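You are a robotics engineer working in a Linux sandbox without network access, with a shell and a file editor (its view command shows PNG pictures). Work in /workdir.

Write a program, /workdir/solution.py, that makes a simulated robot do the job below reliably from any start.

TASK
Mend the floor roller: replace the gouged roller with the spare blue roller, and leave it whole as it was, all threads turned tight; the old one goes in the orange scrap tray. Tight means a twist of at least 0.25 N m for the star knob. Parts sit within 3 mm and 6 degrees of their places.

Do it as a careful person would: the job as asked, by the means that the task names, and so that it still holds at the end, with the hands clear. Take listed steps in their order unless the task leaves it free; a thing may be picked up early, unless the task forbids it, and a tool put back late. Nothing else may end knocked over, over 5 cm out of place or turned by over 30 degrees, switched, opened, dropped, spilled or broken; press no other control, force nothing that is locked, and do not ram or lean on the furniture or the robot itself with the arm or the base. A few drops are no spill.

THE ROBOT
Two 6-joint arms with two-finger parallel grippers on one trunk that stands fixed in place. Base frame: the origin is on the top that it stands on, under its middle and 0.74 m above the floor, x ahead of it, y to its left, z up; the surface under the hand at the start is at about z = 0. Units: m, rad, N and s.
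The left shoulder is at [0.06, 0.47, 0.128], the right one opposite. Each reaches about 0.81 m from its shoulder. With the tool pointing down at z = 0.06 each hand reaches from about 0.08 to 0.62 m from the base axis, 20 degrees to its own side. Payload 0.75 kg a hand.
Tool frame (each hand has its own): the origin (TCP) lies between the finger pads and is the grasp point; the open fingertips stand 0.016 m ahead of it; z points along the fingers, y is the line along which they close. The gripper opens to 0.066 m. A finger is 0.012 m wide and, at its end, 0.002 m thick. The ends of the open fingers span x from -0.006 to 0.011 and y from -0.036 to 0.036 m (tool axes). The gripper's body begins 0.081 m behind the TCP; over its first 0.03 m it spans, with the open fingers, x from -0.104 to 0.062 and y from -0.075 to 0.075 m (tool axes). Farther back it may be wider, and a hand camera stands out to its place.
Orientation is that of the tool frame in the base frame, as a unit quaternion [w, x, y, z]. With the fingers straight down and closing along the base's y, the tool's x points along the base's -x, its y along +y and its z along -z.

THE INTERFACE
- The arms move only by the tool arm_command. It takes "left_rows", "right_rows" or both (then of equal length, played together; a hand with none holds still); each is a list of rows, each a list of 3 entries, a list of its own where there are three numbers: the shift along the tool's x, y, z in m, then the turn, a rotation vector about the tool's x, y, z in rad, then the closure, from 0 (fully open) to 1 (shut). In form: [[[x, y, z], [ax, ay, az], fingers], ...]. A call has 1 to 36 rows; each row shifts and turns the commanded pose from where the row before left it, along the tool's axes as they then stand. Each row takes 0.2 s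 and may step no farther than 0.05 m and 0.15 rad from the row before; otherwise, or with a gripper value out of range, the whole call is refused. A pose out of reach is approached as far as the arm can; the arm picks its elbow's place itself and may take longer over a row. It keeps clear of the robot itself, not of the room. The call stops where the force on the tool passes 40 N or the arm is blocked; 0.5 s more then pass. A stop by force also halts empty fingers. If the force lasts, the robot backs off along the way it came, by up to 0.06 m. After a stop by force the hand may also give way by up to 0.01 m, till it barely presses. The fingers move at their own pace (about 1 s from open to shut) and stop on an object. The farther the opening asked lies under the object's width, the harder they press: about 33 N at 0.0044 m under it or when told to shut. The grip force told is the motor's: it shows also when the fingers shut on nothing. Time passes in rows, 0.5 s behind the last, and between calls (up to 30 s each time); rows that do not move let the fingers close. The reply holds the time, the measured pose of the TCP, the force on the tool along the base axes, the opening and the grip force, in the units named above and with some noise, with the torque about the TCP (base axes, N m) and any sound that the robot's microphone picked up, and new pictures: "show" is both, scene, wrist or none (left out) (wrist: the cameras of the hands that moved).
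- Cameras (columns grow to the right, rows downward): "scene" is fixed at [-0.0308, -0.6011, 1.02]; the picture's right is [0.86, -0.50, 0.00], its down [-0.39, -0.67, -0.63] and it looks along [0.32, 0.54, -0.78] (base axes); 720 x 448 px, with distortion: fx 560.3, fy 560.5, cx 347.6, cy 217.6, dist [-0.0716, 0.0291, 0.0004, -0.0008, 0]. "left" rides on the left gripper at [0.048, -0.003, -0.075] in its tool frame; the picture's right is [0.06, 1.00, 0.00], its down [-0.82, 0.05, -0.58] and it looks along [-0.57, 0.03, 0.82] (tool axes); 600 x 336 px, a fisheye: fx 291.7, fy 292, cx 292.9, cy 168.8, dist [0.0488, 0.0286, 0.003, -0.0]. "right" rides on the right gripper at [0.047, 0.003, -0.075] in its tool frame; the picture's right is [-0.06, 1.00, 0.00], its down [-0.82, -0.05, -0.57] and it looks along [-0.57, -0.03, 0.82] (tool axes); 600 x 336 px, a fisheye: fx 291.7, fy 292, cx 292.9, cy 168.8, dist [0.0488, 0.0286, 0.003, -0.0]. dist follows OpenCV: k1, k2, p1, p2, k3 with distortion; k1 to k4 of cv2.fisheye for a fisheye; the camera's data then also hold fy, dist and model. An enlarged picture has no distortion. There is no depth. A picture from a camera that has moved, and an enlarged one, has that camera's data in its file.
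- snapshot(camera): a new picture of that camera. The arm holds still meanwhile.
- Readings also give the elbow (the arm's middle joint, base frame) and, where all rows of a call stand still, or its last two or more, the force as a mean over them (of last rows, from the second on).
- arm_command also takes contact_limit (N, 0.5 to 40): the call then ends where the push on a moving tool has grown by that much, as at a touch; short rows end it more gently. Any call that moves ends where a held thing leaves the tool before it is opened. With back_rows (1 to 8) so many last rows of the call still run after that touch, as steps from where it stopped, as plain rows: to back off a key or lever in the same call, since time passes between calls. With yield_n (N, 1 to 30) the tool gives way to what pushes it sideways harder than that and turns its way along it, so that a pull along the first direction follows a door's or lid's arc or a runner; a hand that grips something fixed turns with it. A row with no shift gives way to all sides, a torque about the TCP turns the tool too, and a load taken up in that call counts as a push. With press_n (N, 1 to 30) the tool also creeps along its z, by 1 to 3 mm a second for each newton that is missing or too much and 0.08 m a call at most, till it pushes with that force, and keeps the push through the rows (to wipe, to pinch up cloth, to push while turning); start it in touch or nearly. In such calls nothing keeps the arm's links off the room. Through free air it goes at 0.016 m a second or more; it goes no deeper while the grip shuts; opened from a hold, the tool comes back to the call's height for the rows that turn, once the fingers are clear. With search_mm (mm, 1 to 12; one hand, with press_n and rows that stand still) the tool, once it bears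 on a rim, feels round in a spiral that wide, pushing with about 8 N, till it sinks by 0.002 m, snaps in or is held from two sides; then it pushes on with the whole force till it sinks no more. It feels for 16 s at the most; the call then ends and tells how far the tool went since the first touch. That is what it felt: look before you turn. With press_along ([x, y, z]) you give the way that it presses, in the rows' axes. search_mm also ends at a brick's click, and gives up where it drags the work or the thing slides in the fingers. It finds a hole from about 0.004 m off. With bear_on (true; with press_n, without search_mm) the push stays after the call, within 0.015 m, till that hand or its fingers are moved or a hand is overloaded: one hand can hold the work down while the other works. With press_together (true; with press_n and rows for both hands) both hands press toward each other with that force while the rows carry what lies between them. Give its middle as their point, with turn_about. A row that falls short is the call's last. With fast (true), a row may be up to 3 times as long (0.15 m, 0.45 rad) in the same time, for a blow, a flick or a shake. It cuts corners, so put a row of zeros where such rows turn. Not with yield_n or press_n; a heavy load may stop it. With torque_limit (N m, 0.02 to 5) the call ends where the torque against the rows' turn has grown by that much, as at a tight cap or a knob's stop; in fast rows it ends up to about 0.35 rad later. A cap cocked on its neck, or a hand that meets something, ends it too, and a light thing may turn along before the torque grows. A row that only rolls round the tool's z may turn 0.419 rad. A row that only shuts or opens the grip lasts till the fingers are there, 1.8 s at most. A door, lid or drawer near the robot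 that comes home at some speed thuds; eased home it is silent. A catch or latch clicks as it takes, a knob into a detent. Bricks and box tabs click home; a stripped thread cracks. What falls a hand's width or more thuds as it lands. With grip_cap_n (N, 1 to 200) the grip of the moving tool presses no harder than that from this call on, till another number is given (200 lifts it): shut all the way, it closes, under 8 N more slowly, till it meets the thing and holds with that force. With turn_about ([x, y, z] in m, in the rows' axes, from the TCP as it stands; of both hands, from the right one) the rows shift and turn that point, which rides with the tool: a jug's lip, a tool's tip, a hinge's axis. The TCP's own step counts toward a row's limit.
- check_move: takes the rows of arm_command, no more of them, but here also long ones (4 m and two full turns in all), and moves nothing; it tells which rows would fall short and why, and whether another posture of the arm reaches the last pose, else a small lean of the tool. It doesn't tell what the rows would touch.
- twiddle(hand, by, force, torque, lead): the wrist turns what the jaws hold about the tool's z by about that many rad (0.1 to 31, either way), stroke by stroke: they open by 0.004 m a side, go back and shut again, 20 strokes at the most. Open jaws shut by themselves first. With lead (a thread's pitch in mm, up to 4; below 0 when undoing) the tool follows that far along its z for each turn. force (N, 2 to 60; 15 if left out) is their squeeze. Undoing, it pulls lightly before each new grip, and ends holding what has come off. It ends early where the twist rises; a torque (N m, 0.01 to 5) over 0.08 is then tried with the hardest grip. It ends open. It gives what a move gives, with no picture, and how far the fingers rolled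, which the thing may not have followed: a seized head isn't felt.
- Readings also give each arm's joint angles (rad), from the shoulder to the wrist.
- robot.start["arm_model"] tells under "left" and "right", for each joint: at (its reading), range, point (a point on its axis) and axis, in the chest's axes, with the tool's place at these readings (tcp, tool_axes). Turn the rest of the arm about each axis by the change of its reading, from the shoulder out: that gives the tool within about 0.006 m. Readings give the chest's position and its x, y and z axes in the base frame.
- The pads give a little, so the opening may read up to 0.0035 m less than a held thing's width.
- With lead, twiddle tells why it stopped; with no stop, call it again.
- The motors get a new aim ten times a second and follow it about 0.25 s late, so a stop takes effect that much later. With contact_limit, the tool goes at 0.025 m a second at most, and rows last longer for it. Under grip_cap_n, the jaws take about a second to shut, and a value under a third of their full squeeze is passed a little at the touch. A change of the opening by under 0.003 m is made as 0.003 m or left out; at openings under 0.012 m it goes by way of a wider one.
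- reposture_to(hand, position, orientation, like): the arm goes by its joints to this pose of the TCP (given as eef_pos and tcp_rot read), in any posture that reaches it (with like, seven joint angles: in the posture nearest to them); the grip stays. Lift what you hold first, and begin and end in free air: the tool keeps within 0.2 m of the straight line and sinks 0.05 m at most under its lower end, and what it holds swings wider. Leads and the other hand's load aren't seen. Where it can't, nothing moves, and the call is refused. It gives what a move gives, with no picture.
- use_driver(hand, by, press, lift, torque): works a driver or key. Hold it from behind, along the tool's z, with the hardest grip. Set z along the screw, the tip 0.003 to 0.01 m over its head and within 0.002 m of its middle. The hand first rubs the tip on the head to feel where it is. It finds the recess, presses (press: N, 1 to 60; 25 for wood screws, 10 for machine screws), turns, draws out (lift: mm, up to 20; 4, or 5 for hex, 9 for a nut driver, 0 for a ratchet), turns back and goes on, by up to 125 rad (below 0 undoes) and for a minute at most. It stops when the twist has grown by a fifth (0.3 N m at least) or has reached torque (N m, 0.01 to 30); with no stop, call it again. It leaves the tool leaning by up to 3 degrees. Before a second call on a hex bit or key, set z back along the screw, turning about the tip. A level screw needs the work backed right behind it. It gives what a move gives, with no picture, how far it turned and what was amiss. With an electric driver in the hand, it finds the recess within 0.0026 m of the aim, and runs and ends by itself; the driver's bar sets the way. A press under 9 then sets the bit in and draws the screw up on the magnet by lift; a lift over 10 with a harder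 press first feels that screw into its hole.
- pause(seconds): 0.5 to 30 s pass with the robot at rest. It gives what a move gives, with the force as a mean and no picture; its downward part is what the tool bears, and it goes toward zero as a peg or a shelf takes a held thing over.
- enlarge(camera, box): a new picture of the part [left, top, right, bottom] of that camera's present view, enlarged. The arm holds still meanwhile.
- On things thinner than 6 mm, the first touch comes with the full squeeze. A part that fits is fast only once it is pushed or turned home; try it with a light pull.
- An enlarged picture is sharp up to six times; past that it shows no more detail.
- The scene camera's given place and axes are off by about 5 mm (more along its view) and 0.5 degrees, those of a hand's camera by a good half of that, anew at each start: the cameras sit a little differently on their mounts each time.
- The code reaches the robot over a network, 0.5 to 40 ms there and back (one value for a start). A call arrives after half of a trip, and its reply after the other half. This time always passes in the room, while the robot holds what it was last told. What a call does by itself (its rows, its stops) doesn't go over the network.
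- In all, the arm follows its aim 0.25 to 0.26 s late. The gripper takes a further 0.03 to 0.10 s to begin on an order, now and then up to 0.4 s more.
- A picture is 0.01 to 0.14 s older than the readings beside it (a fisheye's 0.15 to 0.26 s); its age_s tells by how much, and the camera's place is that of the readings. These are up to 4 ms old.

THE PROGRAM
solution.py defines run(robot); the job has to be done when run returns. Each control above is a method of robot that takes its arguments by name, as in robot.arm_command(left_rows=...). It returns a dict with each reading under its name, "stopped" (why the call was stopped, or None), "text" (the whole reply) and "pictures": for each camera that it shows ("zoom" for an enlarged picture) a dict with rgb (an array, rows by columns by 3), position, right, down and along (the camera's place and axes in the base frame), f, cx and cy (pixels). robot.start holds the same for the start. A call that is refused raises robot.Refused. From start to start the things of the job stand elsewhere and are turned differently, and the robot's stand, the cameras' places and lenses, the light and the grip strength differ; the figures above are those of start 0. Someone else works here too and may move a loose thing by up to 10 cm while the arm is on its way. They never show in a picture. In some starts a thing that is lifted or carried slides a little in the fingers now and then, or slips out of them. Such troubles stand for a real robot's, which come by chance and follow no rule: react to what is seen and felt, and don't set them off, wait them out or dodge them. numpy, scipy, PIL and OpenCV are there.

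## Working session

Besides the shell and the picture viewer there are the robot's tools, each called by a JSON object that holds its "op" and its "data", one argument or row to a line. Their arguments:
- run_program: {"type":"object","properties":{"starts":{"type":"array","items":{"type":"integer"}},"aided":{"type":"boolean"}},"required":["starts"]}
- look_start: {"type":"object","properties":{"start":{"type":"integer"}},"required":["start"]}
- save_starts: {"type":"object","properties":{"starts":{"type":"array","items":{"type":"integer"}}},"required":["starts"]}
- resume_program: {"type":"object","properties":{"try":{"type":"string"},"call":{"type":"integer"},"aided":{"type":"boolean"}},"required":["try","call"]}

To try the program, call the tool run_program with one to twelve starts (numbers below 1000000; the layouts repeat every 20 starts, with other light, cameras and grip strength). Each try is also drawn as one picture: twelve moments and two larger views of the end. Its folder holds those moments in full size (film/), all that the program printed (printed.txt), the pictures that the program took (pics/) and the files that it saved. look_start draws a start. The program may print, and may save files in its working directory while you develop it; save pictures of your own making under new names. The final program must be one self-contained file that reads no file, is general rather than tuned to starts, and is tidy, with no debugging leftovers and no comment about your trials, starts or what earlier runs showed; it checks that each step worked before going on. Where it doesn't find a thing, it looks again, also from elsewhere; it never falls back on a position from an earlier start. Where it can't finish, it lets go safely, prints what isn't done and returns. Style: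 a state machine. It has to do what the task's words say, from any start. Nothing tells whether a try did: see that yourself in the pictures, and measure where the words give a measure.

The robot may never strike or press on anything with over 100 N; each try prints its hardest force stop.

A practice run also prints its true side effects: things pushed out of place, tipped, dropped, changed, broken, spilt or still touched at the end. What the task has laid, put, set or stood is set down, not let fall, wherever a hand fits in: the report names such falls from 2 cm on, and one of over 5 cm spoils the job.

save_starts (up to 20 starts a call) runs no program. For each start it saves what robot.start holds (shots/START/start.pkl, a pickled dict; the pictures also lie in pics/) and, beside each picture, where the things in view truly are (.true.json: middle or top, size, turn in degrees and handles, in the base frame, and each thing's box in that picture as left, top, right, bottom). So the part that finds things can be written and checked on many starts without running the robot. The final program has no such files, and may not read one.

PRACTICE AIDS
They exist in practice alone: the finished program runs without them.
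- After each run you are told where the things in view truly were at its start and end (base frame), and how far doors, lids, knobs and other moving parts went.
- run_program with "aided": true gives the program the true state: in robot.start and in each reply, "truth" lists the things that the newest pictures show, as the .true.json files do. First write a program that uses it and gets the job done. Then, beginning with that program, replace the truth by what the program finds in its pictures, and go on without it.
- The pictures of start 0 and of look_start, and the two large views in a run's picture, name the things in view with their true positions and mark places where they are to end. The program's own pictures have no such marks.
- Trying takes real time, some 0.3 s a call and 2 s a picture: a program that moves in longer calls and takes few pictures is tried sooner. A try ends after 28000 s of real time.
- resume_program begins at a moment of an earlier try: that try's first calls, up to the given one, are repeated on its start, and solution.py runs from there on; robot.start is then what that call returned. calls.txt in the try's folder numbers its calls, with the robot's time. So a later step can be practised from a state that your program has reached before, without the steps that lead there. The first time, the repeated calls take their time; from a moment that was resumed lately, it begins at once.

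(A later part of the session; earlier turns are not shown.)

```bash
cd /workdir && cat src/i_place.py
```

```text
# ---------------------------------------------------------------- what is known of the workplace

# Outlines and heights, in the jig's frame, of its board, the axle with its rollers, the post and the handle.
JIG_BLOCKS = [((-0.045, 0.2, 0.05, 0), BOARD_TOP), ((0, 0, 0, 0.025), 0.23), ((0.03, 0.06, 0.02, 0), 0.225),
              ((0.035, 0.315, 0.03, 0), 0.135)]
MAST_BLOCKS = [((0, 0, 0, 0.05), 0.09), ((-0.03, -0.005, 0, 0.025), 0.17), ((-0.1, -0.035, 0, 0.025), 0.39)]
TRAY_WALLS = [((0.07, 0.075, 0.06, 0), 0), ((0.07, 0.075, 0.06, 0), 180), ((0.055, 0.06, 0.075, 0), 90),
              ((0.055, 0.06, 0.075, 0), 270)]
ARM_BASE = (-0.1, 0.0, 0, 0.09), 0.15
JIG_EXTENT = np.vstack([block((-0.045, 0.2), (-0.05, 0.05), (0,)), block((-0.025, 0.058), (-0.025, 0.025), (STUD_TOP,))])
FOUND = 0.4    # the least share of an outline that lies on edges where the thing is truly there


class Workplace:
    """The arms, the parts and the table, with the looks that keep the knowledge of them up to date."""

    def __init__(self, robot):
        self.robot = robot
        self.arms = [Arm(robot, 'left'), Arm(robot, 'right')]
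        self.calibration = Calibration(self.arms)
        self.knob = Part('star knob', KNOBS, 0.219)
        self.plate = Part('side plate', PLATES, POST_TOP)
        self.roller = Part('outer roller', ROLLERS, 0.152)
        self.spacer = Part('spacer', SPACERS, 0.144)
        self.gouged = Part('gouged roller', ROLLERS, 0.086)
        self.spare = Part('spare roller', ROLLERS, 0.086, 'unknown')
        self.parts = [self.knob, self.plate, self.roller, self.spacer, self.gouged, self.spare]
        for part in self.parts:
            part.frame = placed(0, 0, part.seat)
        self.tray = None
        self.jig_found = False
        self.foreign = np.full(GRID.shape[:2], 0.27)
        self.bare = np.zeros(GRID.shape[:2], bool)

    @property
    def jig(self):
        return self.calibration.jig

    def other(self, arm):
        return self.arms[arm is self.arms[0]]

    def absolute(self, where, frame):
        """Frames on the axle are kept in the jig's axes, all others in the base frame."""
        return self.jig @ frame if where == 'axle' else frame

    def spot(self, part):
        return self.absolute(part.where, part.frame)

    def blocks(self, without=()):
        """Outline, frame and height of each known thing on the table."""
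        out = [(outline, np.eye(4), top) for outline, top in MAST_BLOCKS]
        out += [(ARM_BASE[0], pose(arm.chain.shoulder), ARM_BASE[1]) for arm in self.arms]
        if self.jig_found and 'axle' not in without:
            out += [(outline, self.jig, top) for outline, top in JIG_BLOCKS]
            out += [(KNOBS.outline, self.jig, self.knob.frame[2, 3] + KNOBS.height)] * (self.knob.where == 'axle')
        if self.tray is not None:
            out.append((TRAY, self.tray, 0.006))
            out += [(outline, self.tray @ placed(0, 0, 0, yaw * DEG), TRAY_RIM) for outline, yaw in TRAY_WALLS]
        return out + [(part.kind.outline, part.frame, part.kind.height + 0.004) for part in self.parts
                      if part.where in ('table', 'tray') and part not in without]

    def taken(self, margin):
        return np.any([footprint(outline, frame, margin) for outline, frame, _ in self.blocks()], axis=0)

    def ground(self, place):
        """What bears a thing at a place, and at what height."""
        if footprint(TRAY, self.tray, 0.0, place):
            return 'tray', TRAY_FLOOR
        return 'table', BOARD_TOP * footprint(JIG_BLOCKS[0][0], self.jig, 0.0, place)

    def obstacles(self, without=(), foreign=True):
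        heights = self.foreign * foreign
        for outline, frame, top in self.blocks(without):
            heights = np.maximum(heights, footprint(outline, frame, CELL / 2) * top)
        return Obstacles(heights)

    def vacant(self):
        """The cells on which a lost part could lie."""
        return ~np.any([footprint(outline, frame, 0.008) for outline, frame, _ in self.blocks(['axle', *self.parts])
                        if frame is not self.tray], axis=0)

    def neighbours(self, place, margin):
        """The loose parts that are thought to be at a place or within a margin of it."""
        return [part for part in self.parts
                if part.where in ('table', 'tray') and footprint(part.kind.outline, part.frame, margin, place)]

    def chart(self, views):
        """Notes where the table is bare, and the heights of what is none of the known things."""
        self.bare |= bare_table(views)
        self.foreign = np.minimum(self.foreign, relief(views)) * ~self.taken(0.03)

    # ------------------------------------------------------------ pictures

    def covers(self, arm, load=True):
        """What rides with a hand's camera and may hide things from it."""
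        back = inverse(arm.mount)
        out = [(finger_shape(arm.opening), back, 1 * MM)]
        return out + [(arm.load.kind.shape, back @ arm.hold @ arm.load.kind.lie, 1.5 * MM)] if arm.load and load else out

    def overview(self, arm=None):
        """A wide picture from a hand, or else from the scene camera."""
        name = arm.name if arm else 'scene'
        view = View(self.robot.snapshot(camera=name)['pictures'][name])
        if not arm:
            return Overview(view, lambda: view.told)
        q = arm.q.copy()
        return Overview(view, lambda: arm.chain.forward(q + arm.errors[:6]) @ arm.mount,
                        [(shape, frame, 4 * MM) for shape, frame, _ in self.covers(arm)])

    def close_up(self, arm, points, margin=25):
        pixels = arm.lens.project(carry(inverse(arm.camera), points))
        low = np.clip(pixels.min(axis=0) - margin, 0, arm.lens.size - 60)
        high = np.clip(pixels.max(axis=0) + margin, low + 60, arm.lens.size)
        return View(self.robot.enlarge(camera=arm.name, box=[int(v) for v in (*low, *high)])['pictures']['zoom'])

    def assembly(self, without=None):
        """The roller's frame with the parts that are on its axle."""
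        return FRAME + [solid for part in self.parts if part.where == 'axle' and part is not without
                        for solid in moved(part.kind.shape, part.frame, part is not self.knob)]

    # ------------------------------------------------------------ looks

    def sight_fingers(self, arm):
        """Finds where the camera sits on its hand."""
        shape = finger_shape(arm.opening)
        tips = np.vstack([shape[0].corners[:4], shape[2].corners[:4], [-0.015, 0, -0.02]])
        view = self.close_up(arm, carry(arm.tool, tips))
        frame, covariance = self.calibration.expect(lambda: inverse(arm.mount))
        fit = locate(view, shape, frame, 2 * covariance + spread(0.3 * MM, 0.05 * DEG))
        if fit.score > FOUND:
            self.calibration.update(arm, lambda: inverse(arm.mount), fit, spread(0.2 * MM, 0.1 * DEG))
        return fit.score > FOUND

    def tray_in_place(self, arm):
        view = self.overview(arm)
        astray = view.shows('orange', 0.02) & ~footprint(TRAY, self.tray, 0.02)
        return np.sum(astray | view.shows('bare', 0.02) & footprint(TRAY, self.tray, -0.02)) * CELL ** 2 < 0.0008

    def stands_in_tray(self, arm, part):
        view, round_it = self.overview(arm), carry(part.frame, ring(part.kind.radius + 0.01, 0))
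        return view.shows('orange', round_it).sum() > view.shows('bare', round_it).sum()

    def fit_jig(self, arm, view, without=None):
        """Seeks the jig where it is expected, and then leaning about its top, which a fit may match alone."""
        shape, covers = self.assembly(without), self.covers(arm)
        frame, covariance = self.calibration.expect(lambda: inverse(arm.camera) @ self.jig)
        fit = locate(view, shape, frame, 2 * covariance + spread(1 * MM, 0.2 * DEG), covers)
        if fit.score < 0.7:
            other = locate(view, shape, fit.frame, spread(3 * MM, 3 * DEG, (0, 0, 0.2)), covers)
            return other if other.score > fit.score + 0.04 else fit
        return fit

    def adopt_jig(self, arm, fit):
        self.calibration.update(arm, lambda: inverse(arm.camera) @ self.jig, fit,
                                spread(0.15 * MM, 0.05 * DEG, (0, 0, 0.2)))

    def sight_jig(self, arm, without=None):
        """Renews the arm's calibration by the jig, and tells whether that shows."""
        self.calibration.age(arm)
        fit = self.fit_jig(arm, self.close_up(arm, carry(self.jig, JIG_EXTENT), 12), without)
        if fit.score > FOUND:
            self.adopt_jig(arm, fit)
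        return fit.score > FOUND

    def discover_jig(self, arm, place):
        """Looks for the jig near a place, whichever way its handle points."""
        self.calibration.place[:2] = place
        view, best = self.close_up(arm, carry(placed(*place), block((-0.2, 0.2), (-0.2, 0.2), (0,)))), (Fit(None), 0.0)
        for yaw in sorted(np.arange(-175, 180, 25) * DEG, key=abs):
            self.calibration.place[3] = yaw
            best = max(best, (self.fit_jig(arm, view), yaw), key=lambda pair: pair[0].score)
            if best[0].score > 0.55:
                break
        self.jig_found = best[0].score > 0.45
        if self.jig_found:
            self.calibration.place[3] = best[1]
            self.adopt_jig(arm, best[0])

    def picture_of(self, arm, kind, frame, doubt):
        return self.close_up(arm, np.vstack([shift + carry(frame @ kind.lie, kind.corners)
                                             for shift in block((-2, 2), (-2, 2), (0,)) * doubt]))

    def fit_part(self, arm, view, part, kind, frame, covariance):
        """The score and the frame of the best fit of a part that is expected to lie as `kind`, near `frame`."""
        back, own = inverse(arm.camera), adjoint(inverse(kind.lie))
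        others = self.covers(arm, part is not arm.load) + [(self.assembly(part), back @ self.jig, -0.3 * MM)]
        rolls, slack = ((0, -20, 20), 7 * DEG) if part is self.knob else ((0,), 1e-4)
        prior, covariance = back @ frame @ kind.lie, own @ covariance @ own.T + spread(0, (0, 0, slack))
        fit = max((locate(view, kind.shape, prior @ placed(0, 0, 0, roll * DEG), covariance, others) for roll in rolls), key=SCORE)
        unroll = placed(0, 0, 0, -yaw_of(inverse(prior) @ fit.frame) * (kind.shape is not PLATE))
        return fit.score, arm.camera @ fit.frame @ unroll @ inverse(kind.lie)

    def fit_resting(self, arm, view, part, kind, frame, doubt):
        """The same for a part that rests on the table or in the tray."""
        yaw = min(3 * DEG + 15 * doubt, 12 * DEG) * (kind.shape is PLATE or kind.tipped > 0)
        lean = 2 * DEG if kind.tipped else 0.7 * DEG
        score, found = self.fit_part(arm, view, part, kind, frame, spread([doubt, doubt, 0.5 * MM + 0.3 * doubt], [lean, lean, yaw]))
        return score, placed(*found[:3, 3], yaw_of(found))

    def sight_resting(self, arm, part):
        """Renews the frame of a part on the table or in the tray, and tells whether it is there."""
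        view = self.picture_of(arm, part.kind, part.frame, part.doubt)
        score, frame = self.fit_resting(arm, view, part, part.kind, part.frame, part.doubt)
        if score > FOUND:
            part.frame, part.doubt = frame, 0.002
        return score > FOUND

    def coloured_like(self, wide, part, kind, frame):
        """Tells whether a wide picture shows the part's material inside its outline."""
        inner = (carry(frame @ kind.lie, kind.corners) + carry(frame, kind.middle)) / 2
        return wide.shows(kind.material, inner).mean() > (0.3 if part is self.gouged else 0.6)

    def marked_like(self, arm, view, part, frame):
        """Tells whether a roller's side is as marked, or as clean, as that of this part."""
        side = np.vstack([ring(0.025, z) for z in np.linspace(0.01, 0.05, 9)])
        frame = inverse(arm.camera) @ frame
        side = side[np.sum(unit(inverse(frame)[:3, 3] - side) * unit(side * [1, 1, 0]), axis=1) > 0.2]
        if len(side) < 30:
            return True
        red, _, blue = view.sample(view.project(carry(frame, side))).T
        clean = np.mean(blue - red > 0.2)
        return clean < 0.93 if part is self.gouged else clean > 0.75

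    def sight_stray(self, arm, part, place):
        """Tells whether a lost part is near a place, lying any way, and notes how."""
        vacant, upright, wide = self.vacant(), part.kinds[0], self.overview(arm)
        near = np.linalg.norm(GRID - place, axis=-1) < 0.04
        places = find_loose([wide], upright, self.obstacles(foreign=False), vacant & near)
        if not places:
            return False
        middle = placed(*places[0], self.ground(places[0])[1])
        view = self.picture_of(arm, upright, middle, 0.018)

        def rate(kind, frame, doubt):
            score, frame = self.fit_resting(arm, view, part, kind, frame, doubt)
            centre = carry(frame, kind.middle)[:2]
            score *= vacant[cell_of(centre)] and self.coloured_like(wide, part, kind, frame)
            score -= sum(1 if (other.kind.shape, other.kind.tipped) == (kind.shape, kind.tipped) else 0.25
                         for other in self.neighbours(centre, 0.008))
            return score - ((frame[2, 3] - self.ground(centre)[1]) / 0.025) ** 2, frame, kind

        fits = []
        for kind in (kind for kind in part.kinds if not kind.penalty):
            count = 1 if len(kind.turns) > 2 else 12
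            fits += [rate(kind, middle @ turn @ pose(-kind.middle * [1, 1, 0]), 0.01)
                     for turn in turns(count)[:math.ceil(count / len(kind.turns))]]
        score, frame, kind = max((rate(kind, frame, 0.003) for _, frame, kind in sorted(fits, key=FIRST)[-4:]), key=FIRST)
        if score < FOUND or kind.shape is ROLLER and not self.marked_like(arm, view, part, frame @ kind.lie):
            return False
        centre = carry(frame, kind.middle)[:2]
        for pushed in self.neighbours(centre, 0.015):
            pushed.doubt = 0.02
            if not self.sight_resting(arm, pushed) or pushed in self.neighbours(centre, 0.015):
                pushed.where = 'unknown'
        part.where, part.kind, part.frame, part.doubt = self.ground(frame[:2, 3])[0], kind, frame, 0.006
        self.chart([wide])
        return True

    def fit_on_axle(self, arm, part, frame, lean=DEG):
        """The score and the frame, in the jig's axes, of the best fit of a part that is on the axle near `frame`."""
        frame, shift = self.jig @ frame, 1 * MM + 0.012 * (lean - DEG)
        covariance = spread([shift, shift, shift + MM * (part is self.knob)], [lean, lean, lean * (part is self.plate) + 1e-4])
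        view = self.picture_of(arm, part.kind, frame, shift * 2)
        score, found = self.fit_part(arm, view, part, part.kind, frame, covariance)
        return score, inverse(self.jig) @ found

    def sight_seated(self, arm, part):
        """The place in the jig's axes of a part on the axle, or None."""
        score, found = self.fit_on_axle(arm, part, part.frame)
        return found[:3, 3] if score > FOUND else None

    def sight_caught(self, arm, part):
        """Tells whether a lost part is on the axle, down on its seat or caught askew higher up, and notes how."""
        part.kind, yaw = part.kinds[0], yaw_of(part.frame) * (part.where == 'axle')
        wide, fits = self.overview(arm), []
        for height in (part.seat,) + part.kind.rims:
            frame = placed(0, 0, height, yaw)
            score, found = self.fit_on_axle(arm, part, frame, DEG if height == part.seat else 12 * DEG)
            if score > FOUND and np.linalg.norm(found[:2, 3]) < 0.012 and self.coloured_like(wide, part, part.kind, self.jig @ found):
                fits.append((score + 0.1, frame) if height == part.seat and part is not self.knob else (score, found))
        if fits:
            part.where, part.frame = 'axle', max(fits, key=FIRST)[1]
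        return bool(fits)

    def sight_load(self, arm):
        """Renews how the part in the hand lies between the fingers, and tells whether it shows there."""
        kind, frame = arm.load.kind, arm.tool @ arm.hold
        pinch = carry(inverse(arm.hold), (0, 0, 0.012))
        score, found = self.fit_part(arm, self.picture_of(arm, kind, frame, 3 * MM), arm.load, kind, frame,
                                     spread([3 * MM, 0.7 * MM, 3 * MM], [0.7 * DEG, 4 * DEG, DEG * (kind is PLATES)], pinch))
        if score > FOUND:
            arm.hold = inverse(arm.tool) @ found
        return score > FOUND
```

```bash
cd /workdir && sed -n 1,330p src/j_job.py
```

```text
# ---------------------------------------------------------------- the job

SWING = 60 * DEG              # of the hand to either side, as it turns the knob
RISE = 1.25 * MM / 3          # of the knob in one such stroke
CLEAR = STUD_TOP + 0.012      # a part's underside when it is clear of the axle
SNUG, TIGHT = 0.3, 0.55       # twists (N m, with the joints' friction) at which the knob is seated, and is left
GOALS = {'table': 'aside', 'tray': 'in the scrap tray', 'axle': 'on the axle'}
TRIES = 6                     # setbacks allowed for each move of a part
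STEPS = 250                   # states allowed in all; the job itself takes about 95

# Places of the tool, with heading and tilt, for the left arm; the right arm's are their mirror images.
REST = (0.3, 0.47, 0.36, 180, -10)
LOOKOUTS = [(0.22, 0.32, 0.37, -15, 45), (0.17, 0.17, 0.37, -10, 45)]
MORE_LOOKOUTS = [(0.33, 0.2, 0.37, -25, 45), (0.12, 0.24, 0.37, -20, 30)]


def station(arm, x, y, z, heading, tilt):
    side = arm.chain.side
    return pose((x, side * y, z), tool_axes(side * heading * DEG, tilt * DEG))


class Job:
    """A state machine: each state is a method that does one step, checks it, and gives the next state."""

    def __init__(self, robot):
        self.robot = robot
        self.site = site = Workplace(robot)
        self.moves = [(site.knob, 'table'), (site.plate, 'table'), (site.roller, 'table'), (site.spacer, 'table'),
                      (site.gouged, 'tray'), (site.spare, 'axle'), (site.spacer, 'axle'), (site.roller, 'axle'),
                      (site.plate, 'axle'), (site.knob, 'axle')]
        self.arm = site.arms[1]
        self.grip = self.target = None    # the tool's pose in the part's frame, and the frame that the part is to get
        self.failed = []                  # tool poses at which taking the part has not worked
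        self.surveyed = self.relay = self.given_up = False
        self.setbacks, self.steps = 0, STEPS

    @property
    def part(self):
        return self.moves[0][0]

    @property
    def goal(self):
        return self.moves[0][1]

    def run(self, state):
        while state:
            self.steps -= 1
            if self.steps < 0 or self.setbacks > TRIES:
                state = self.give_up
            try:
                state = state()
            except (Setback, self.robot.Refused) as trouble:
                print('Setback in %s: %s' % (state.__name__, trouble))
                self.setbacks += 1
                state = self.recover if self.moves else self.give_up

    # ------------------------------------------------------------ getting about

    def travel(self, target, rest=2):
        arm = self.arm
        balls = hand_balls(arm.opening)
        if arm.load:
            balls = np.vstack([balls, load_balls(arm.load.kind, arm.hold)])
        arm.get_in_step()
        arm.follow(route(arm, target, balls, self.site.obstacles()), rest)

    def retire(self):
        self.travel(station(self.arm, *REST), 0)

    def use(self, arm):
        """One arm works at a time; the other waits over its own base."""
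        if arm is not self.arm:
            self.retire()
            self.arm = arm

    def look_round(self, lookouts):
        views = []
        for lookout in lookouts:
            self.travel(station(self.arm, *lookout))
            views.append(self.site.overview(self.arm))
        return views

    def look_down_on(self, place, height, slant=False):
        """Brings the hand's camera over a place, or at a slant to it, and tells whether that is in reach."""
        arm, obstacles, best = self.arm, self.site.obstacles(), (30.0, None)
        for heading, (back, tilt) in itertools.product(np.arange(0, 360, 20) * DEG, ((0.05, 40), (0.11, 50))):
            tool = placed(*place, 0, heading) @ pose((-back, 0, height), tool_axes(0, tilt * DEG))
            cost = strain(arm, [tool], hand_balls(OPEN), obstacles)
            if cost < best[0]:
                cost += (30 * (0.11 - back) if slant else 5 * back) + 0.3 * np.linalg.norm(arm.posture(tool) - arm.q)
                best = min(best, (cost, tool), key=FIRST)
        if best[1] is not None:
            self.travel(best[1])
        return best[1] is not None

    def held_height(self):
        return (inverse(self.site.jig) @ self.arm.tool @ self.arm.hold)[2, 3]

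    def holding(self, kind):
        return abs(self.arm.opening - kind.width + 0.001) < 0.004 and self.arm.squeeze > 10

    # ------------------------------------------------------------ states: finding things

    def begin(self):
        for arm in self.site.arms:
            arm.reposture(arm.posture(station(arm, *REST)))
        return self.survey

    def survey(self):
        """Looks over the table from both hands, and finds the jig, the tray and the spare."""
        site = self.site
        views = [site.overview()]
        for arm in site.arms[::-1]:
            self.use(arm)
            views += self.look_round(LOOKOUTS + MORE_LOOKOUTS * (self.setbacks > 0))
            if not site.sight_fingers(arm):
                raise Setback('the fingers do not show in the %s camera' % arm.name)
            for place in [site.jig[:2, 3]] if site.jig_found else find_stacks(views):
                if not self.look_down_on(place, 0.34):
                    continue
                if not site.jig_found:
                    site.discover_jig(arm, place)
                if site.jig_found and site.sight_jig(arm) and site.sight_jig(arm):
                    break
            else:
                raise Setback('the floor roller does not show')
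        site.tray = find_tray(views)
        if site.tray is None:
            raise Setback('the scrap tray does not show')
        spares = find_loose(views, ROLLERS, site.obstacles(foreign=False), MIDDLE & ~site.taken(0.015))
        if not spares:
            raise Setback('the spare roller does not show')
        site.spare.where, site.spare.frame = 'table', placed(*spares[0])
        site.chart(views)
        self.surveyed, self.setbacks = True, 0
        return self.plan

    def search(self):
        """Looks for a part that is not where it was: first round its last place, then all over the table."""
        site, part = self.site, self.part
        last = site.spot(part)[:2, 3]
        part.where, part.kind, part.frame = 'unknown', part.kinds[0], placed(*last)
        views, untried = [], site.vacant()
        for arm, lookouts in ((self.arm, None), (self.arm, LOOKOUTS), (site.other(self.arm), LOOKOUTS)):
            self.use(arm)
            if lookouts:
                views += self.look_round(lookouts + MORE_LOOKOUTS)
            else:
                self.look_down_on(last, 0.32)
                views += [site.overview(arm), site.overview()]
            if self.goal == 'tray' and find_tray(views) is not None:
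                site.tray = find_tray(views)
            site.chart(views)
            for place in find_loose(views, part.kind, site.obstacles(foreign=False), untried):
                if self.look_down_on(place, 0.18, True) or self.look_down_on(place, 0.3):
                    if site.sight_stray(arm, part, place):
                        return self.go_on
                    untried &= np.linalg.norm(GRID - place, axis=-1) > 0.025
        raise Setback('the %s does not show' % part.name)

    # ------------------------------------------------------------ states: planning

    def easiest(self, arm, kind, grip, where, frames, obstacles, near):
        """Of frames that the part may have, the one at which the arm handles it best: its cost, it, and the posture.
        Postures close to `near` are liked, as they make the carrying short."""
        best = math.inf, None, None
        steps = [np.eye(4), placed(0, 0, kind.standoff)]
        if where == 'axle':
            steps += [placed(0, 0, CLEAR - frames[0][2, 3], yaw) for yaw in ((-SWING, SWING) if kind is KNOBS else (0,))]
            leeway = max(kind.leeway, min(abs(yaw_of(frame)) for frame in frames))
            frames = [frame for frame in frames if abs(yaw_of(frame)) <= leeway]
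        for frame in frames:
            poses = [self.site.absolute(where, frame) @ step @ grip for step in steps]
            cost = strain(arm, poses, hand_balls(kind.opening), obstacles)
            if cost < best[0]:
                q = arm.posture(poses[0])
                cost += 0.03 * np.mean([arm.posture(tool)[5] ** 2 for tool in poses])
                cost += 0 if near is None else 0.06 * np.sum((q - near) ** 2)
                cost += 4 * sum(np.all(np.abs(difference(poses[0], tool)) < [0.02] * 3 + [0.3] * 3) for tool in self.failed)
                best = min(best, (cost, frame, q), key=FIRST)
        return best

    def easiest_take(self, arm, kind, grip, near=None):
        part = self.part
        obstacles = self.site.obstacles([part, part.where])
        frames = [part.frame @ turn for turn in kind.turns]
        as_it_was = self.easiest(arm, kind, grip, part.where, frames[:1], obstacles, near)
        if part is self.site.plate and as_it_was[0] < 20:
            return as_it_was
        return self.easiest(arm, kind, grip, part.where, frames, obstacles, near)

    def easiest_put(self, arm, kind, grip, near):
        site, part = self.site, self.part
        obstacles = site.obstacles([part, self.goal])
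        if self.goal != 'table':
            middle = placed(0, 0, part.seat) if self.goal == 'axle' else shifted(site.tray, UP * TRAY_FLOOR)
            return self.easiest(arm, kind, grip, self.goal, [middle @ turn for turn in turns(36)], obstacles, near)
        margin = obstacles.away[..., 0] - kind.radius
        free = MIDDLE & (GRID[..., 0] > 0.03) & (margin > 0.03) & (mean_under(site.bare, stamp((0, 0, 0, 0.05))) > 0.97)
        free &= np.linalg.norm(GRID - arm.chain.shoulder[:2], axis=-1) > 0.25
        costs = np.linalg.norm(GRID - site.jig[:2, 3], axis=-1) / 0.25 + (np.maximum(0.08 - margin, 0) / 0.04) ** 2
        costs += np.maximum(0.05 - arm.chain.side * (GRID[..., 1] - site.jig[1, 3]), 0) / 0.1
        if site.spare.where == 'table' and part is not site.spare:
            costs += (np.maximum(0.17 - np.linalg.norm(GRID - site.spare.frame[:2, 3], axis=-1), 0) / 0.06) ** 2
        best = math.inf, None, None
        for place in itertools.islice(peaks(-costs - 100 * ~free, -50, 0.025), 60):
            if costs[cell_of(place)] < best[0]:
                frames = [placed(*place) @ turn @ pose(-kind.middle * [1, 1, 0]) for turn in turns(12)]
                if self.relay:
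                    frames = [frame for frame in frames if any(
                        self.easiest(site.other(arm), kind, grasp, 'table', [frame @ turn for turn in kind.turns],
                                     obstacles, None)[0] < 5 for grasp in kind.grasps)]
                cost, frame, q = self.easiest(arm, kind, grip, 'table', frames, obstacles, near)
                best = min(best, (cost + costs[cell_of(place)], frame, q), key=FIRST)
        return best

    def retarget(self):
        """Chooses anew how the part in the hand is put down, and gives the cost of that."""
        cost, self.target, _ = self.easiest_put(self.arm, self.part.kind, inverse(self.arm.hold), self.arm.q)
        return cost

    def set_aside_first(self, relay=False):
        """Puts in a move of the part to the table; with `relay`, to where the other arm can take it."""
        self.moves.insert(0, (self.part, 'table'))
        self.relay = relay

    def easiest_move(self):
        """The arm, the way to take the part, its frame, the grip and the target; or None."""
        part, best = self.part, (math.inf, None)
        ways = [(kind, grip) for kind in part.kinds if kind.tipped == part.kind.tipped for grip in kind.grasps]
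        for arm, (kind, grip) in itertools.product(self.site.arms, ways):
            take, _, near = self.easiest_take(arm, kind, grip)
            if take + kind.penalty < best[0]:
                then, righting = kind.righted
                put, target, near = self.easiest_put(arm, then, inverse(righting) @ grip, near)
                take, frame, _ = self.easiest_take(arm, kind, grip, near)
                cost = take + put + kind.penalty + 0.7 * (arm is not self.arm)
                best = min(best, (cost, (arm, kind, frame, grip, target)), key=FIRST)
        return best[1]

    def plan(self):
        """Chooses the arm for the next move, and how it takes the part and puts it down."""
        part, self.relay = self.part, False
        if part.kind.tipped and self.goal == 'axle':
            self.set_aside_first()
        move = self.easiest_move()
        if move is None and self.goal != 'table':
            self.set_aside_first(relay=True)
            move = self.easiest_move()
            self.moves = self.moves[move is None:]
        if move is None:
            raise Setback('no arm can move the %s' % part.name)
        arm, part.kind, part.frame, self.grip, self.target = move
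        if part.handler is not arm:
            part.doubt = max(part.doubt, 0.008)
        self.use(arm)
        return self.find

    # ------------------------------------------------------------ states: taking a part

    def find(self):
        """Looks at the part from just above, till it is where the hand expects it."""
        site, arm, part = self.site, self.arm, self.part
        arm.width = part.kind.opening
        for _ in range(3):
            self.travel(shifted(site.spot(part), UP * part.kind.standoff) @ self.grip)
            before = inverse(arm.tool) @ site.spot(part)
            if part.where == 'axle':
                if not site.sight_jig(arm):
                    raise Setback('the floor roller does not show')
                if part is site.knob:
                    self.sight_knob()
            elif not site.sight_resting(arm, part):
                return self.search
            shift = np.linalg.norm(difference(before, inverse(arm.tool) @ site.spot(part))[:3])
            if shift < 0.005:
                return self.grasp
            if shift > 0.02:
                return self.plan
        raise Setback('the %s does not stay in one place' % part.name)

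    def sight_knob(self):
        knob = self.site.knob
        found = self.site.sight_seated(self.arm, knob)
        if found is None:
            raise Setback('the knob does not show on its stud')
        knob.frame = placed(0, 0, found[2], yaw_of(knob.frame))

    def grasp(self):
        site, arm, part = self.site, self.arm, self.part
        tool = site.spot(part) @ self.grip
        self.failed.append(tool)
        arm.move(shifted(tool, UP * 0.008), 0.012)
        arm.settle(shifted(tool, UP * 0.008), 1.5 * MM, tries=2)
        arm.move(tool, 0.004, free=False)
        if np.linalg.norm(arm.tool[:3, 3] - tool[:3, 3]) > 0.004:
            raise Setback('the fingers do not get round the %s' % part.name)
        arm.grip(0.0)
        if not self.holding(part.kind):
            raise Setback('the fingers have not caught the %s' % part.name)
        self.failed.clear()
        if part is site.knob and part.where == 'axle':
            return self.screw if self.goal == 'axle' else self.unscrew
        self.take_up(site.spot(part))
        return self.lift

    def take_up(self, frame):
        """Notes that the part is in the hand, which has drawn it to the middle between the fingers."""
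        arm, part = self.arm, self.part
        part.kind, righting = part.kind.righted
        arm.load, arm.hold = part, inverse(arm.tool) @ frame @ righting
        arm.hold[1, 3] -= carry(arm.hold, part.kind.middle)[1]
        part.where, part.frame = 'hand', frame

    def over_axle(self):
        return np.linalg.norm((inverse(self.site.jig) @ self.arm.tool @ self.arm.hold)[:2, 3]) < 0.015

    def lift(self):
        arm = self.arm
        rise = max(CLEAR + 0.003 - self.held_height(), 0.005) if self.over_axle() else 0.03
        arm.follow(climb(arm, arm.tool, arm.tool[2, 3] + rise, 0.012))
        if not self.holding(self.part.kind) or self.over_axle() and self.held_height() < STUD_TOP + 0.004:
            raise Setback('the %s has not come up' % self.part.name)
        return self.bring

    # ------------------------------------------------------------ states: putting a part

    def tool_for(self, height, shift=(0, 0, 0), yaw=0.0):
```

```bash
cd /workdir && sed -n 331,610p src/j_job.py
```

```text
        """The tool's pose with the held part over its target, its underside at a height."""
        frame = self.target @ placed(0, 0, height - self.target[2, 3], yaw)
        return shifted(self.site.absolute(self.goal, frame), shift) @ inverse(self.arm.hold)

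    def bring(self):
        """Carries the part to just above its target, and looks at how it lies in the hand."""
        site, arm = self.site, self.arm
        if self.target is None:
            raise Setback('there is no place in reach for the %s' % self.part.name)
        self.travel(self.tool_for(CLEAR, site.jig[:3, 0] * self.part.kind.peek) if self.goal == 'axle' else self.tool_for(0.045))
        if not site.sight_load(arm) and self.goal == 'axle' or not self.holding(self.part.kind):
            raise Setback('the %s does not show in the hand' % self.part.name)
        if self.goal != 'axle':
            return self.search_tray if self.goal == 'tray' and not site.tray_in_place(arm) else self.set_down
        site.sight_jig(arm)
        return self.thread_on

    def search_tray(self):
        """Finds the tray where it has been moved to; if this arm cannot reach it, the roller is set aside first."""
        site = self.site
        views = self.look_round(LOOKOUTS + MORE_LOOKOUTS) + [site.overview()]
        tray = find_tray(views)
        if tray is None:
            raise Setback('the scrap tray does not show')
        site.tray = tray
        self.setbacks += 1
        if self.retarget() > 20:
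            self.set_aside_first(relay=True)
            self.retarget()
        return self.bring

    def set_down(self):
        """Lowers the part till the table or the tray bears it."""
        arm, floor = self.arm, self.target[2, 3]
        arm.move(self.tool_for(floor + 0.012), 0.012)
        unborne = arm.force[2]
        for height in floor - np.arange(0.002, 0.02, 0.003):
            arm.move(self.tool_for(height), 0.004, free=False)
            reached = (arm.tool @ arm.hold)[2, 3]
            if reached > floor + 0.011:
                raise Setback('something is in the way of the %s' % self.part.name)
            if reached > height + 0.0025 or arm.force[2] > unborne + 10:
                return self.release
        raise Setback('the %s finds nothing to stand on' % self.part.name)

    def thread_on(self):
        """Lowers the part over the stud and down to its seat; the knob only as far as its thread."""
        arm, part = self.arm, self.part
        if part.kind.peek:
            arm.move(self.tool_for(CLEAR), 0.012)
        arm.settle(self.tool_for(CLEAR - 0.002), 2 * MM, arm.hold[:3, 3], 2)
        self.hover(STUD_TOP + 0.004)
        if part is self.site.knob:
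            return self.start_thread
        for rim in part.kind.rims:
            if not self.pass_rim(rim):
                if rim == PIN_TOP:
                    return self.release    # it hangs on the stud, where it can be taken afresh
                raise Setback('the %s does not go over the axle' % part.name)
        arm.move(self.tool_for(part.seat + 0.003), 0.01, free=False)
        arm.move(self.tool_for(part.seat - 0.002), 0.003, free=False)
        if abs(self.held_height() - part.seat) > 0.003:
            raise Setback('the %s does not get down to its seat' % part.name)
        return self.release

    def hover(self, height, shift=(0, 0, 0), yaw=0.0):
        """Holds the part exactly over the axle, or a given bit off it."""
        arm, tool, free = self.arm, self.tool_for(height, shift, yaw), height > STUD_TOP
        arm.move(tool, 0.004, free=free)
        arm.settle(tool, 0.8 * MM, arm.hold[:3, 3], free=free)

    def pass_rim(self, rim):
        """Lowers the part past an edge, and tells whether it went; where it catches, tries again a little to each side."""
        for attempt, aside in enumerate(1.3 * MM * np.array([(0, 0), (0, 0), (0, 1), (0, -1), (1, 0), (-1, 0)])):
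            offset = {'yaw': (aside[0] + aside[1]) / PIN_X} if rim == PIN_TOP else {'shift': (*aside, 0)}
            if attempt or self.held_height() > rim + 0.008:
                self.hover(rim + 0.003, **offset)
            self.arm.move(self.tool_for(rim - 0.007, **offset), 0.003, free=False)
            if self.held_height() < rim - 0.0043:
                return True
        return False

    def release(self):
        """Lets go of the part and draws the hand up."""
        site, arm, part = self.site, self.arm, self.part
        if arm.load:
            frame = arm.tool @ arm.hold
            part.frame = self.target if self.goal == 'axle' else placed(*frame[:3, 3], yaw_of(frame))
            part.where, part.doubt, part.handler, arm.load = self.goal, 0.002, arm, None
        arm.follow([arm.q, part.kind.opening], free=False)
        arm.move(shifted(arm.tool, UP * part.kind.standoff), 0.012, rest=2)
        return self.check

    def check(self):
        """Looks whether the part is where it belongs."""
        site, arm, part = self.site, self.arm, self.part
        if self.goal == 'axle':
            found = site.sight_seated(arm, part) if site.sight_jig(arm) else None
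            if found is None or np.linalg.norm(found - UP * part.seat) > 0.003:
                raise Setback('the %s does not show on its seat' % part.name)
        elif not site.sight_resting(arm, part) or self.goal == 'tray' and not site.stands_in_tray(arm, part):
            return self.search
        return self.go_on

    def go_on(self):
        """Ends a move whose part is at its goal; one that has fallen over on the table is stood up first."""
        if self.part.where != self.goal or self.goal == 'table' and self.part.kind.tipped:
            return self.plan
        self.moves.pop(0)
        self.setbacks = 0
        return self.plan if self.moves else self.finish

    # ------------------------------------------------------------ states: the knob

    def arc(self, yaws, heights, step, hold=None):
        """Tool poses that turn the knob between two yaws while its underside goes between two heights."""
        grasp = KNOB_GRASP if hold is None else inverse(hold)
        yaws = yaws[0], yaws[0] + wrap(yaws[1] - yaws[0])
        count = max(1, math.ceil(abs(yaws[1] - yaws[0]) / step))
        return [self.site.jig @ placed(0, 0, z, yaw) @ grasp
                for yaw, z in np.linspace((yaws[0], heights[0]), (yaws[1], heights[1]), count + 1)[1:]]

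    def knob_pose(self, yaw, height):
        return self.site.jig @ placed(0, 0, height, yaw) @ KNOB_GRASP

    def hand_yaw(self):
        return yaw_of(inverse(self.site.jig) @ self.arm.tool @ inverse(KNOB_GRASP))

    def go_back(self, end, begin, height, rest=0):
        """Lets go of the knob and turns the hand back for another stroke."""
        poses = [self.knob_pose(end, height)] * 2 + [KNOBS.opening] + self.arc((end, begin), (height, height), 17 * DEG)
        self.arm.follow(self.arm.postures(poses), rest, free=False, fast=True)

    def unscrew(self):
        """Turns the knob stroke by stroke, pulling lightly, till it comes away."""
        arm, knob = self.arm, self.site.knob
        middle, gives = yaw_of(knob.frame), []
        begin, end = middle, middle + SWING
        for _ in range(30):
            height = min(knob.frame[2, 3] + RISE * (end - begin) / (2 * SWING), THREAD_TOP + 0.001)
            poses = self.arc((begin, end), (knob.frame[2, 3], height + 0.006), 17 * DEG)
            arm.follow(arm.postures([0.0] + poses), 1, free=False, fast=True)
            knob.frame = placed(0, 0, height, middle)
            if not self.holding(KNOBS):
                raise Setback('the fingers have lost the knob')
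            gives.append(arm.tool[2, 3] - self.knob_pose(end, height)[2, 3])
            if len(gives) == 1 and height > knob.seat + 0.003 or gives[-1] > np.median(gives) + 0.0025 or height > THREAD_TOP:
                before = arm.tool[2, 3]
                arm.move(self.knob_pose(end, height + 0.013), 0.004, free=False)
                if arm.tool[2, 3] - before > 0.004:
                    self.take_up(arm.tool @ inverse(KNOB_GRASP))
                    arm.follow(arm.postures(self.arc((end, middle), (CLEAR, CLEAR), 8 * DEG)))
                    return self.lift
            begin = middle - SWING
            self.go_back(end, begin, height)
        raise Setback('the knob does not come off')

    def start_thread(self):
        """Presses the knob lightly on its stud and gives it its first stroke."""
        arm, knob = self.arm, self.site.knob
        middle = yaw_of(self.target)
        arm.move(self.tool_for(THREAD_TOP - 0.003), 0.003, free=False)
        poses = self.arc((middle, middle - SWING), (THREAD_TOP - 0.003,) * 2, 8 * DEG, arm.hold)
        arm.follow(arm.postures(poses), free=False)
        if self.held_height() > THREAD_TOP + 0.002:
            raise Setback('the knob does not go over its stud')
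        knob.where, knob.frame, arm.load = 'axle', placed(0, 0, THREAD_TOP, middle), None
        self.go_back(middle - SWING, middle, THREAD_TOP, 2)
        self.sight_knob()
        return self.screw

    def screw(self):
        """Turns the knob down stroke by stroke; the last ones are slow and end where it is seated."""
        arm, knob = self.arm, self.site.knob
        middle = yaw_of(knob.frame)
        begin, end = middle, middle - SWING
        for stroke in range(1, 40):
            height = knob.frame[2, 3]
            near = height < knob.seat + 0.002
            poses = self.arc((begin, end), (height, height - 0.002), (6 if near else 17) * DEG)
            if near:
                arm.grip(0.0)
                if arm.drive(arm.postures(poses), torque_limit=SNUG):
                    knob.frame = placed(0, 0, knob.seat, middle)
                    self.go_back(self.hand_yaw(), middle, knob.seat)
                    return self.tighten
            else:
                arm.follow(arm.postures([0.0] + poses), free=False, fast=True)
            if not self.holding(KNOBS):
                raise Setback('the fingers have lost the knob')
            knob.frame = placed(0, 0, max(height - RISE, knob.seat), middle)
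            begin = middle + SWING
            self.go_back(end, begin, knob.frame[2, 3], 2 * (stroke % 3 == 0))
            if stroke % 3 == 0:
                self.sight_knob()
        raise Setback('the knob does not get down to the plate')

    def tighten(self):
        """Turns the knob on in small steps till it resists enough; it is tight once a fresh grip hardly turns it."""
        arm, knob = self.arm, self.site.knob
        middle = yaw_of(knob.frame)
        for _ in range(8):
            arm.get_in_step()
            arm.settle(self.knob_pose(middle, knob.seat), tries=2)
            arm.grip(0.0)
            for tool in self.arc((middle, middle - SWING), (knob.seat, knob.seat), 2.5 * DEG):
                arm.follow(arm.postures([tool]), free=False)
                twist = min(arm.moment @ UP, -arm.moment @ arm.tool[:3, 2])
                if twist > TIGHT:
                    break
            if not self.holding(KNOBS):
                raise Setback('the fingers have lost the knob')
            end = self.hand_yaw()
            self.go_back(end, middle, knob.seat)
            if twist > TIGHT and wrap(middle - end) < 7 * DEG:
                return self.release
        raise Setback('the knob does not get tight')

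    # ------------------------------------------------------------ states: setbacks and the end

    def recover(self):
        """After a setback: goes on with a part that is still in the hand, or else frees the hand and looks anew."""
        site, arm, part = self.site, self.arm, self.part
        if not self.surveyed:
            return self.survey
        if arm.load and self.holding(part.kind):
            if self.goal == 'axle' and self.setbacks % 3 == 0:
                self.set_aside_first()
            elif self.goal == 'table' and self.target is not None:
                site.bare &= ~footprint(part.kind.outline, self.target)
            self.retarget()
            return self.search_tray if self.goal == 'tray' and not self.over_axle() else self.lift
        if arm.load:
            part.where, part.frame, part.handler, arm.load = 'unknown', arm.tool @ arm.hold, None, None
        arm.follow([arm.q, part.kind.opening] + climb(arm, arm.tool, arm.tool[2, 3] + 0.04), free=False)
        return self.search_axle if part.where in ('axle', 'unknown') else self.plan if self.setbacks % 2 else self.search

    def search_axle(self):
        """Looks whether the part is on the axle."""
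        site, arm, part = self.site, self.arm, self.part
        self.look_down_on(site.jig[:2, 3], 0.35)
        if not site.sight_jig(arm, part):
            raise Setback('the floor roller does not show')
        if not site.sight_caught(arm, part):
            return self.search
        seated = self.goal == 'axle' and part.frame[2, 3] == part.seat and part is not site.knob
        return self.check if seated else self.plan

    def give_up(self):
        """Tells what is not done, and sets down what is in the hand."""
        arm, first = self.arm, not self.given_up
        if first:
            print('Not done: %s.' % '; '.join('putting the %s %s' % (part.name, GOALS[goal]) for part, goal in self.moves))
            self.given_up, self.setbacks, self.steps = True, TRIES - 2, 15
        if arm.load and first:
            self.moves = [(arm.load, 'table')]
            if self.retarget() < math.inf:
                return self.lift
        with contextlib.suppress(Setback, self.robot.Refused):
            if arm.load:
                arm.drive(climb(arm, pose((*arm.tool[:2, 3], 0), arm.tool[:3, :3]), arm.tool[2, 3])[::-1], contact_limit=20)
                arm.load = None
            arm.drive([arm.q, OPEN] + climb(arm, arm.tool, 0.3))
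            self.retire()

    def finish(self):
        self.retire()
        if not self.given_up:
            print('The floor roller is mended.')


def run(robot):
    job = Job(robot)
    job.run(job.begin)
```

```bash
cd /workdir && grep -n "TRUTH {'name': 'outer\|TRUTH {'name': 'side plate" runs/025_start16/log.txt | cut -c1-140 | awk '{k=$0; sub(/^[0-9]+:\[[0-9]+\]/,"",k); if(k!=p) print; p=k}' | head; sed -n '/MOVED spacer/,/MOVED star/p' runs/025_start16/log.txt | grep -v "colour\|TRUTH" | cut -c1-150 | head -90; cat runs/025_start16/printed.txt | tail -5
```

```text
460:[278]    TRUTH {'name': 'side plate bar', 'centre': [0.219, 0.26, 0.004], 'size': [0.032, 0.074, 0.008], 'yaw': -91.0, 'tilt': 0, 'foot_
[193] MOVED spacer true [284. 342.] thought [267. 341.]
[193]    take [0.2671 0.3407 0.0003] 61 put [0.    0.    0.144] -20 left tipped 0.0 
[193] == find spacer -> axle left t 355 cpu 23
[194]    sync True dt 1.9 moved [-0. -0. -1.  0.  1.  4.] None
[196]   travel l 41 t 367 [266. 340.  64.] miss [-0.8 -0.6 -0.9] [0.2 0.  0.4] lead [-5. -6.  4. -5. -6. -6.] F [ 2. -1.  4.] Mz 0.18 t6 0.08 w 46.0 g
[197]    fit 42 SPACER score 0.06 n 248 moved [ 5.  -2.2  1. ] [ 0. -0. -0.]
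[197] == search spacer -> axle left t 367 cpu 23
[198]    sync True dt 1.1 moved [-1.  0.  0.  1. -2. -2.] None
[199]   travel l 15 t 374 [229. 373. 321.] miss [0.7 0.  1.1] [-0.3 -0.2  0.3] lead [  2.  -4. -15.   0.  -3.   2.] F [ 1.  1. -3.] Mz -0.17 t6 -0.03 
[200]    reply snapshot None None ['taken']
[201]    reply snapshot None None ['taken']
[202]    sync True dt 1.3 moved [-3. -2.  0.  2. -1. -2.] None
[203]   travel l 23 t 381 [-86. 226. 179.] miss [ 0.1  0.6 -1.1] [ 0.2 -0.1  0.1] lead [ 1.  1.  0. 10. -4. -9.] F [1. 0. 2.] Mz 0.05 t6 0.04 w 46.0 g
[204]    reply snapshot None None ['taken']
[205]    fit 44 SPACER score 0.07 n 80 moved [-0.   0.9 -0.1] [-0. -0.  0.]
[205]    stray at [-0.17   0.155] False
[206]    sync True dt 1.5 moved [ 2.  1.  0. -4.  1.  2.] None
[208]   travel l 24 t 392 [202. 272. 180.] miss [ 1.3 -1.9 -0.3] [-0.1 -0.   0. ] lead [ 2. -8. -7. -5.  8. -1.] F [ 0.  7. -3.] Mz -0.15 t6 -0.07 w 4
[209]    reply snapshot None None ['taken']
[210]    fit 46 SPACER score 0.81 n 93 moved [-0. -0.  0.] [ 0.2 -0.  -0. ]
[210]    stray at [0.285 0.345] True [0.2844 0.3449 0.001 ] -0 tipped 0.0
[210] == plan spacer -> axle left t 392 cpu 26
[210]    take [0.2844 0.3449 0.001 ] -30 put [0.    0.    0.144] -20 left tipped 0.0 
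[210] == find spacer -> axle left t 392 cpu 26
[211]    sync True dt 1.8 moved [ 0. -0. -1. -0.  0.  0.] None
[212]   travel l 15 t 399 [283. 343.  65.] miss [-1.3 -1.6 -0.5] [0.1 0.2 0. ] lead [-13. -17.   4.  11.  -7. -16.] F [ 8. -4.  1.] Mz -0.05 t6 -0.05 
[213]    fit 47 SPACER score 0.82 n 193 moved [ 1.2 -1.3  0. ] [-0.1  0.2 -0. ]
[213] == grasp spacer -> axle left t 399 cpu 26
[214]   grasp l 4 t 401 [283. 344.  28.] miss [-1.6  0.9 -0.7] [ 0.1  0.2 -0.1] lead [-2.  0. -0.  1. -7.  1.] F [ 1. -2.  7.] Mz -0.04 t6 -0.06 w 46.
[215]   grasp l 1 t 401 [284. 344.  28.] miss [-0.6  0.6 -0.4] [-0.1 -0.2 -0. ] lead [ -1.   2. -17.   1.   2.   2.] F [ 1.  0. -2.] Mz 0.03 t6 0.02 w
[216]   grasp l 2 t 402 [283. 344.  20.] miss [-1.8  0.7 -0.1] [0.  0.1 0.1] lead [ 1.  4. -2. -0. -8. -1.] F [ 2. -0.  6.] Mz 0.05 t6 0.07 w 46.0 g 0
[217]   grasp l 1 t 404 [283. 343.  20.]  lead [ 0.  3. -2. -5. -5.  2.] F [ 0. -1.  1.] Mz -0.02 t6 -0.03 w 35.1 g 33
[217]    hold [1.7 0.  0.3] [ 0.1 -0.1 -0. ]
[217] == lift spacer -> axle left t 404 cpu 26
[218]   lift l 4 t 405 [282. 344.  50.] miss [-0.9  0.8 -0.2] [ 0.1  0.3 -0.1] held [ 37.1 239.3  30.1] lead [  2. -13. -14.  -5.  -3.   8.] F [ 1.  0
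[218] == bring spacer -> axle left t 405 cpu 26
[219]    sync True dt 0.8 moved [ 0. -2. -0. -6. -2.  8.] None
[220]   travel l 25 t 412 [246. 104. 261.] miss [ 0.  -0.6 -0.7] [ 0.1  0.2 -0. ] held [ -0.   -0.5 241.3] lead [  3. -30.   4.  -7.  -6.   4.] F [  5
[221]    fit 48 SPACER score 0.71 n 187 moved [-0.1  0.1 -0.1] [-0.1 -0.4 -0. ]
[222]    fit 49 jig score 0.71 n 394 moved [-1.1 -0.4  0. ] [-0.1 -0.  -0.2]
[222]    chi2 5
[222]    hold [1.6 0.1 0.2] [ 0.  -0.4 -0. ]
[222] == thread_on spacer -> axle left t 412 cpu 27
[223]   hover l 2 t 413 [246. 103. 254.] miss [-0.4 -0.7  0.5] [ 0.1 -0.1  0.1] held [ -0.4  -0.6 234.5] lead [ -1. -30.   6.   4.  -9.  -0.] F [  4. 
[224]   hover l 1 t 414 [246. 103. 253.] miss [-0.7 -0.6 -0.7] [-0.1  0.1 -0.1] held [ -0.7  -0.7 233.3] lead [ -3. -28.   1.  -1.  -3.  -0.] F [  3. 
[225]   hover l 1 t 415 [246. 103. 253.] miss [-0.8 -0.6 -0.8] [ 0.   0.1 -0.1] held [ -0.8  -0.7 233.3] lead [ -4. -29.  -0.  -2.  -2.  -0.] F [ 3. -
[226]   hover l 1 t 416 [246. 104. 253.] miss [-0.1 -0.2 -0.4] [ 0.2  0.1 -0.2] held [ -0.2  -0.2 233.6] lead [ -3. -29.   1.  -3.  -4.   4.] F [ 1. -
[227]   pass_rim l 4 t 417 [246. 104. 244.] miss [-0.5 -0.5  1.6] [-0.1  0.1  0.1] held [ -0.5  -0.5 224.6] lead [ -3. -28.   8.  -6. -10.   2.] F [  
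[228]   hover l 3 t 418 [246. 104. 234.] miss [-0.8  0.4  0.5] [-0.2  0.1  0.2] held [ -0.8   0.3 214.5] lead [ -3. -25.   1.  -6.  -6.  -0.] F [  4. 
[229]   hover l 1 t 419 [246. 104. 234.] miss [-0.7 -0.1  0.8] [-0.2 -0.1 -0.2] held [ -0.7  -0.1 214.8] lead [ -4.  -3. -18.  -4.  -4.   1.] F [-4.  
[230]   hover l 1 t 420 [246. 104. 235.] miss [-0.5 -0.5  1. ] [-0.2 -0.1 -0.1] held [ -0.4  -0.6 215. ] lead [ -4.  -3. -17.  -4.  -2.   0.] F [-3.  
[231]   hover l 1 t 420 [246. 104. 233.] miss [-0.7  0.3 -1.1] [ 0.   0.1 -0.1] held [ -0.7   0.3 212.9] lead [-4. -4. -3. -5.  1.  0.] F [ 0. -3.  4.
[232]   pass_rim l 3 t 421 [247. 105. 223.] miss [ 0.2  0.9 -1. ] [-0.2  0.1 -0. ] held [  0.2   0.8 203. ] lead [-0. -1. -6. -7.  2.  4.] F [ 1. -5. 
[233]   thread_on l 6 t 423 [247. 105. 169.] miss [0.3 0.8 1.9] [-0.4 -0.   0.1] held [  0.4   0.6 148.9] lead [ 4.  2. -1. -6. -2.  3.] F [ 1. -2.  5
[234]   thread_on l 3 t 424 [247. 104. 163.] miss [0.4 0.3 1.6] [-0.3 -0.  -0.1] held [  0.4   0.2 143.6] lead [ 4. -0.  1. -6. -3.  7.] F [-0. -2.  8
[234] == release spacer -> axle left t 424 cpu 27
[235]   release l 2 t 425 [247. 105. 163.] miss [ 0.   0.2 -0.2] [0.1 0.  0. ] lead [ 2. -6.  1. -4. -4.  3.] F [-0.  0.  3.] Mz -0.01 t6 -0.00 w 46.0
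[236]   release l 4 t 427 [246. 105. 209.] miss [-1.2  0.2  1.1] [-0.4  0.2  0.1] lead [  2. -23. -20.  -5.   4.  -5.] F [ 1. -2. -7.] Mz -0.07 t6 -0.
[236] == check spacer -> axle left t 427 cpu 27
[237]    fit 50 jig score 0.65 n 605 moved [ 0.2  0.3 -0.2] [-0.  -0.2 -0. ]
[237]    fit 51 jig score 0.66 n 605 moved [ 0.7 -0.1 -0.1] [-0.1 -0.2  0. ]
[237]    chi2 3
[238]    fit 52 SPACER score 0.87 n 216 moved [-0.1  0.2 -0.3] [ 0.1  0.3 -0. ]
[238]    seated spacer 0.87 [ -0.    0.2 143.7] tilt [ 0.2 -0.2] yaw -20
[238] == plan outer roller -> axle left t 427 cpu 28
[238] MOVED outer roller true [ 29. 220.] thought [ 56. 308.]
[238]    take [0.0558 0.3084 0.0012] 52 put [0.    0.    0.152] 20 left tipped 0.0 
[238] == find outer roller -> axle left t 427 cpu 29
[239]    sync True dt 2.1 moved [-0. -1. -2.  2. -0.  0.] None
[240]   travel l 21 t 436 [ 50. 302. 120.] miss [-1.2 -0.5  1. ] [-0.2 -0.1  0.1] lead [-2. -2.  7. -1. -7. -2.] F [-1. -3.  5.] Mz 0.03 t6 0.03 w 66.
[241]    fit 53 ROLLER score 0.01 n 263 moved [ 0.2 -0.2  0. ] [0. 0. 0.]
[241] == search outer roller -> axle left t 436 cpu 29
[242]    sync True dt 1.0 moved [ 0.  1.  0.  0.  0. -0.] None
[243]   travel l 13 t 441 [ 18. 340. 320.] miss [ 0.7 -0.9 -0.2] [-0.2 -0.1  0.3] lead [  5.  -8. -17.  -3.   5.  -4.] F [-0. -2. -7.] Mz -0.21 t6 -0.
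[244]    reply snapshot None None ['taken']
[245]    reply snapshot None None ['taken']
[246]    sync True dt 1.4 moved [-0. -1. -1. -0.  0. -2.] None
[247]   travel l 6 t 445 [ -3. 290. 180.] miss [ 0.6  2.  -0.4] [-0.1 -0.1  0. ] lead [-9.  3. -3. -4. -7. -5.] F [-2. -0.  5.] Mz 0.11 t6 -0.05 w 66.
[248]    reply snapshot None None ['taken']
[249]    fit 61 ROLLER score 0.22 n 133 moved [ 0.3 -0.2 -0.3] [ 0.  -0.7  0. ]
[249]    fit 62 ROLLER score 0.31 n 134 moved [ 0.7 -0.4 -0.6] [-1.  -1.1 -0.1]
[249]    fit 63 ROLLER score 0.36 n 116 moved [-1.2  0.2  1.6] [ 0.1  3.1 -0. ]
[249]    fit 64 ROLLER score 0.81 n 140 moved [-0.   0.   0.1] [-0.1  0.   0. ]
[249]    caught: side 108 clean 1.00
[249]    stray at [0.1  0.25] True [0.0943 0.2512 0.0015] 0 tipped 0.0
[249] == plan outer roller -> axle left t 445 cpu 32
[249]    take [0.0943 0.2512 0.0015] 20 put [0.    0.    0.152] 20 left tipped 0.0 
[249] == find outer roller -> axle left t 445 cpu 32
[250]    sync True dt 3.4 moved [-1.  1.  1.  1. -1. -4.] None
[251]   travel l 9 t 451 [ 87. 248. 119.] miss [ 0.1 -0.2 -0.6] [-0.   0.1 -0.1] lead [ -3.  -2. -13.  -2.  -1.   2.] F [3. 6. 1.] Mz 0.07 t6 -0.02 w 
dev stop at start_thread
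real 740 s, calls 341
```

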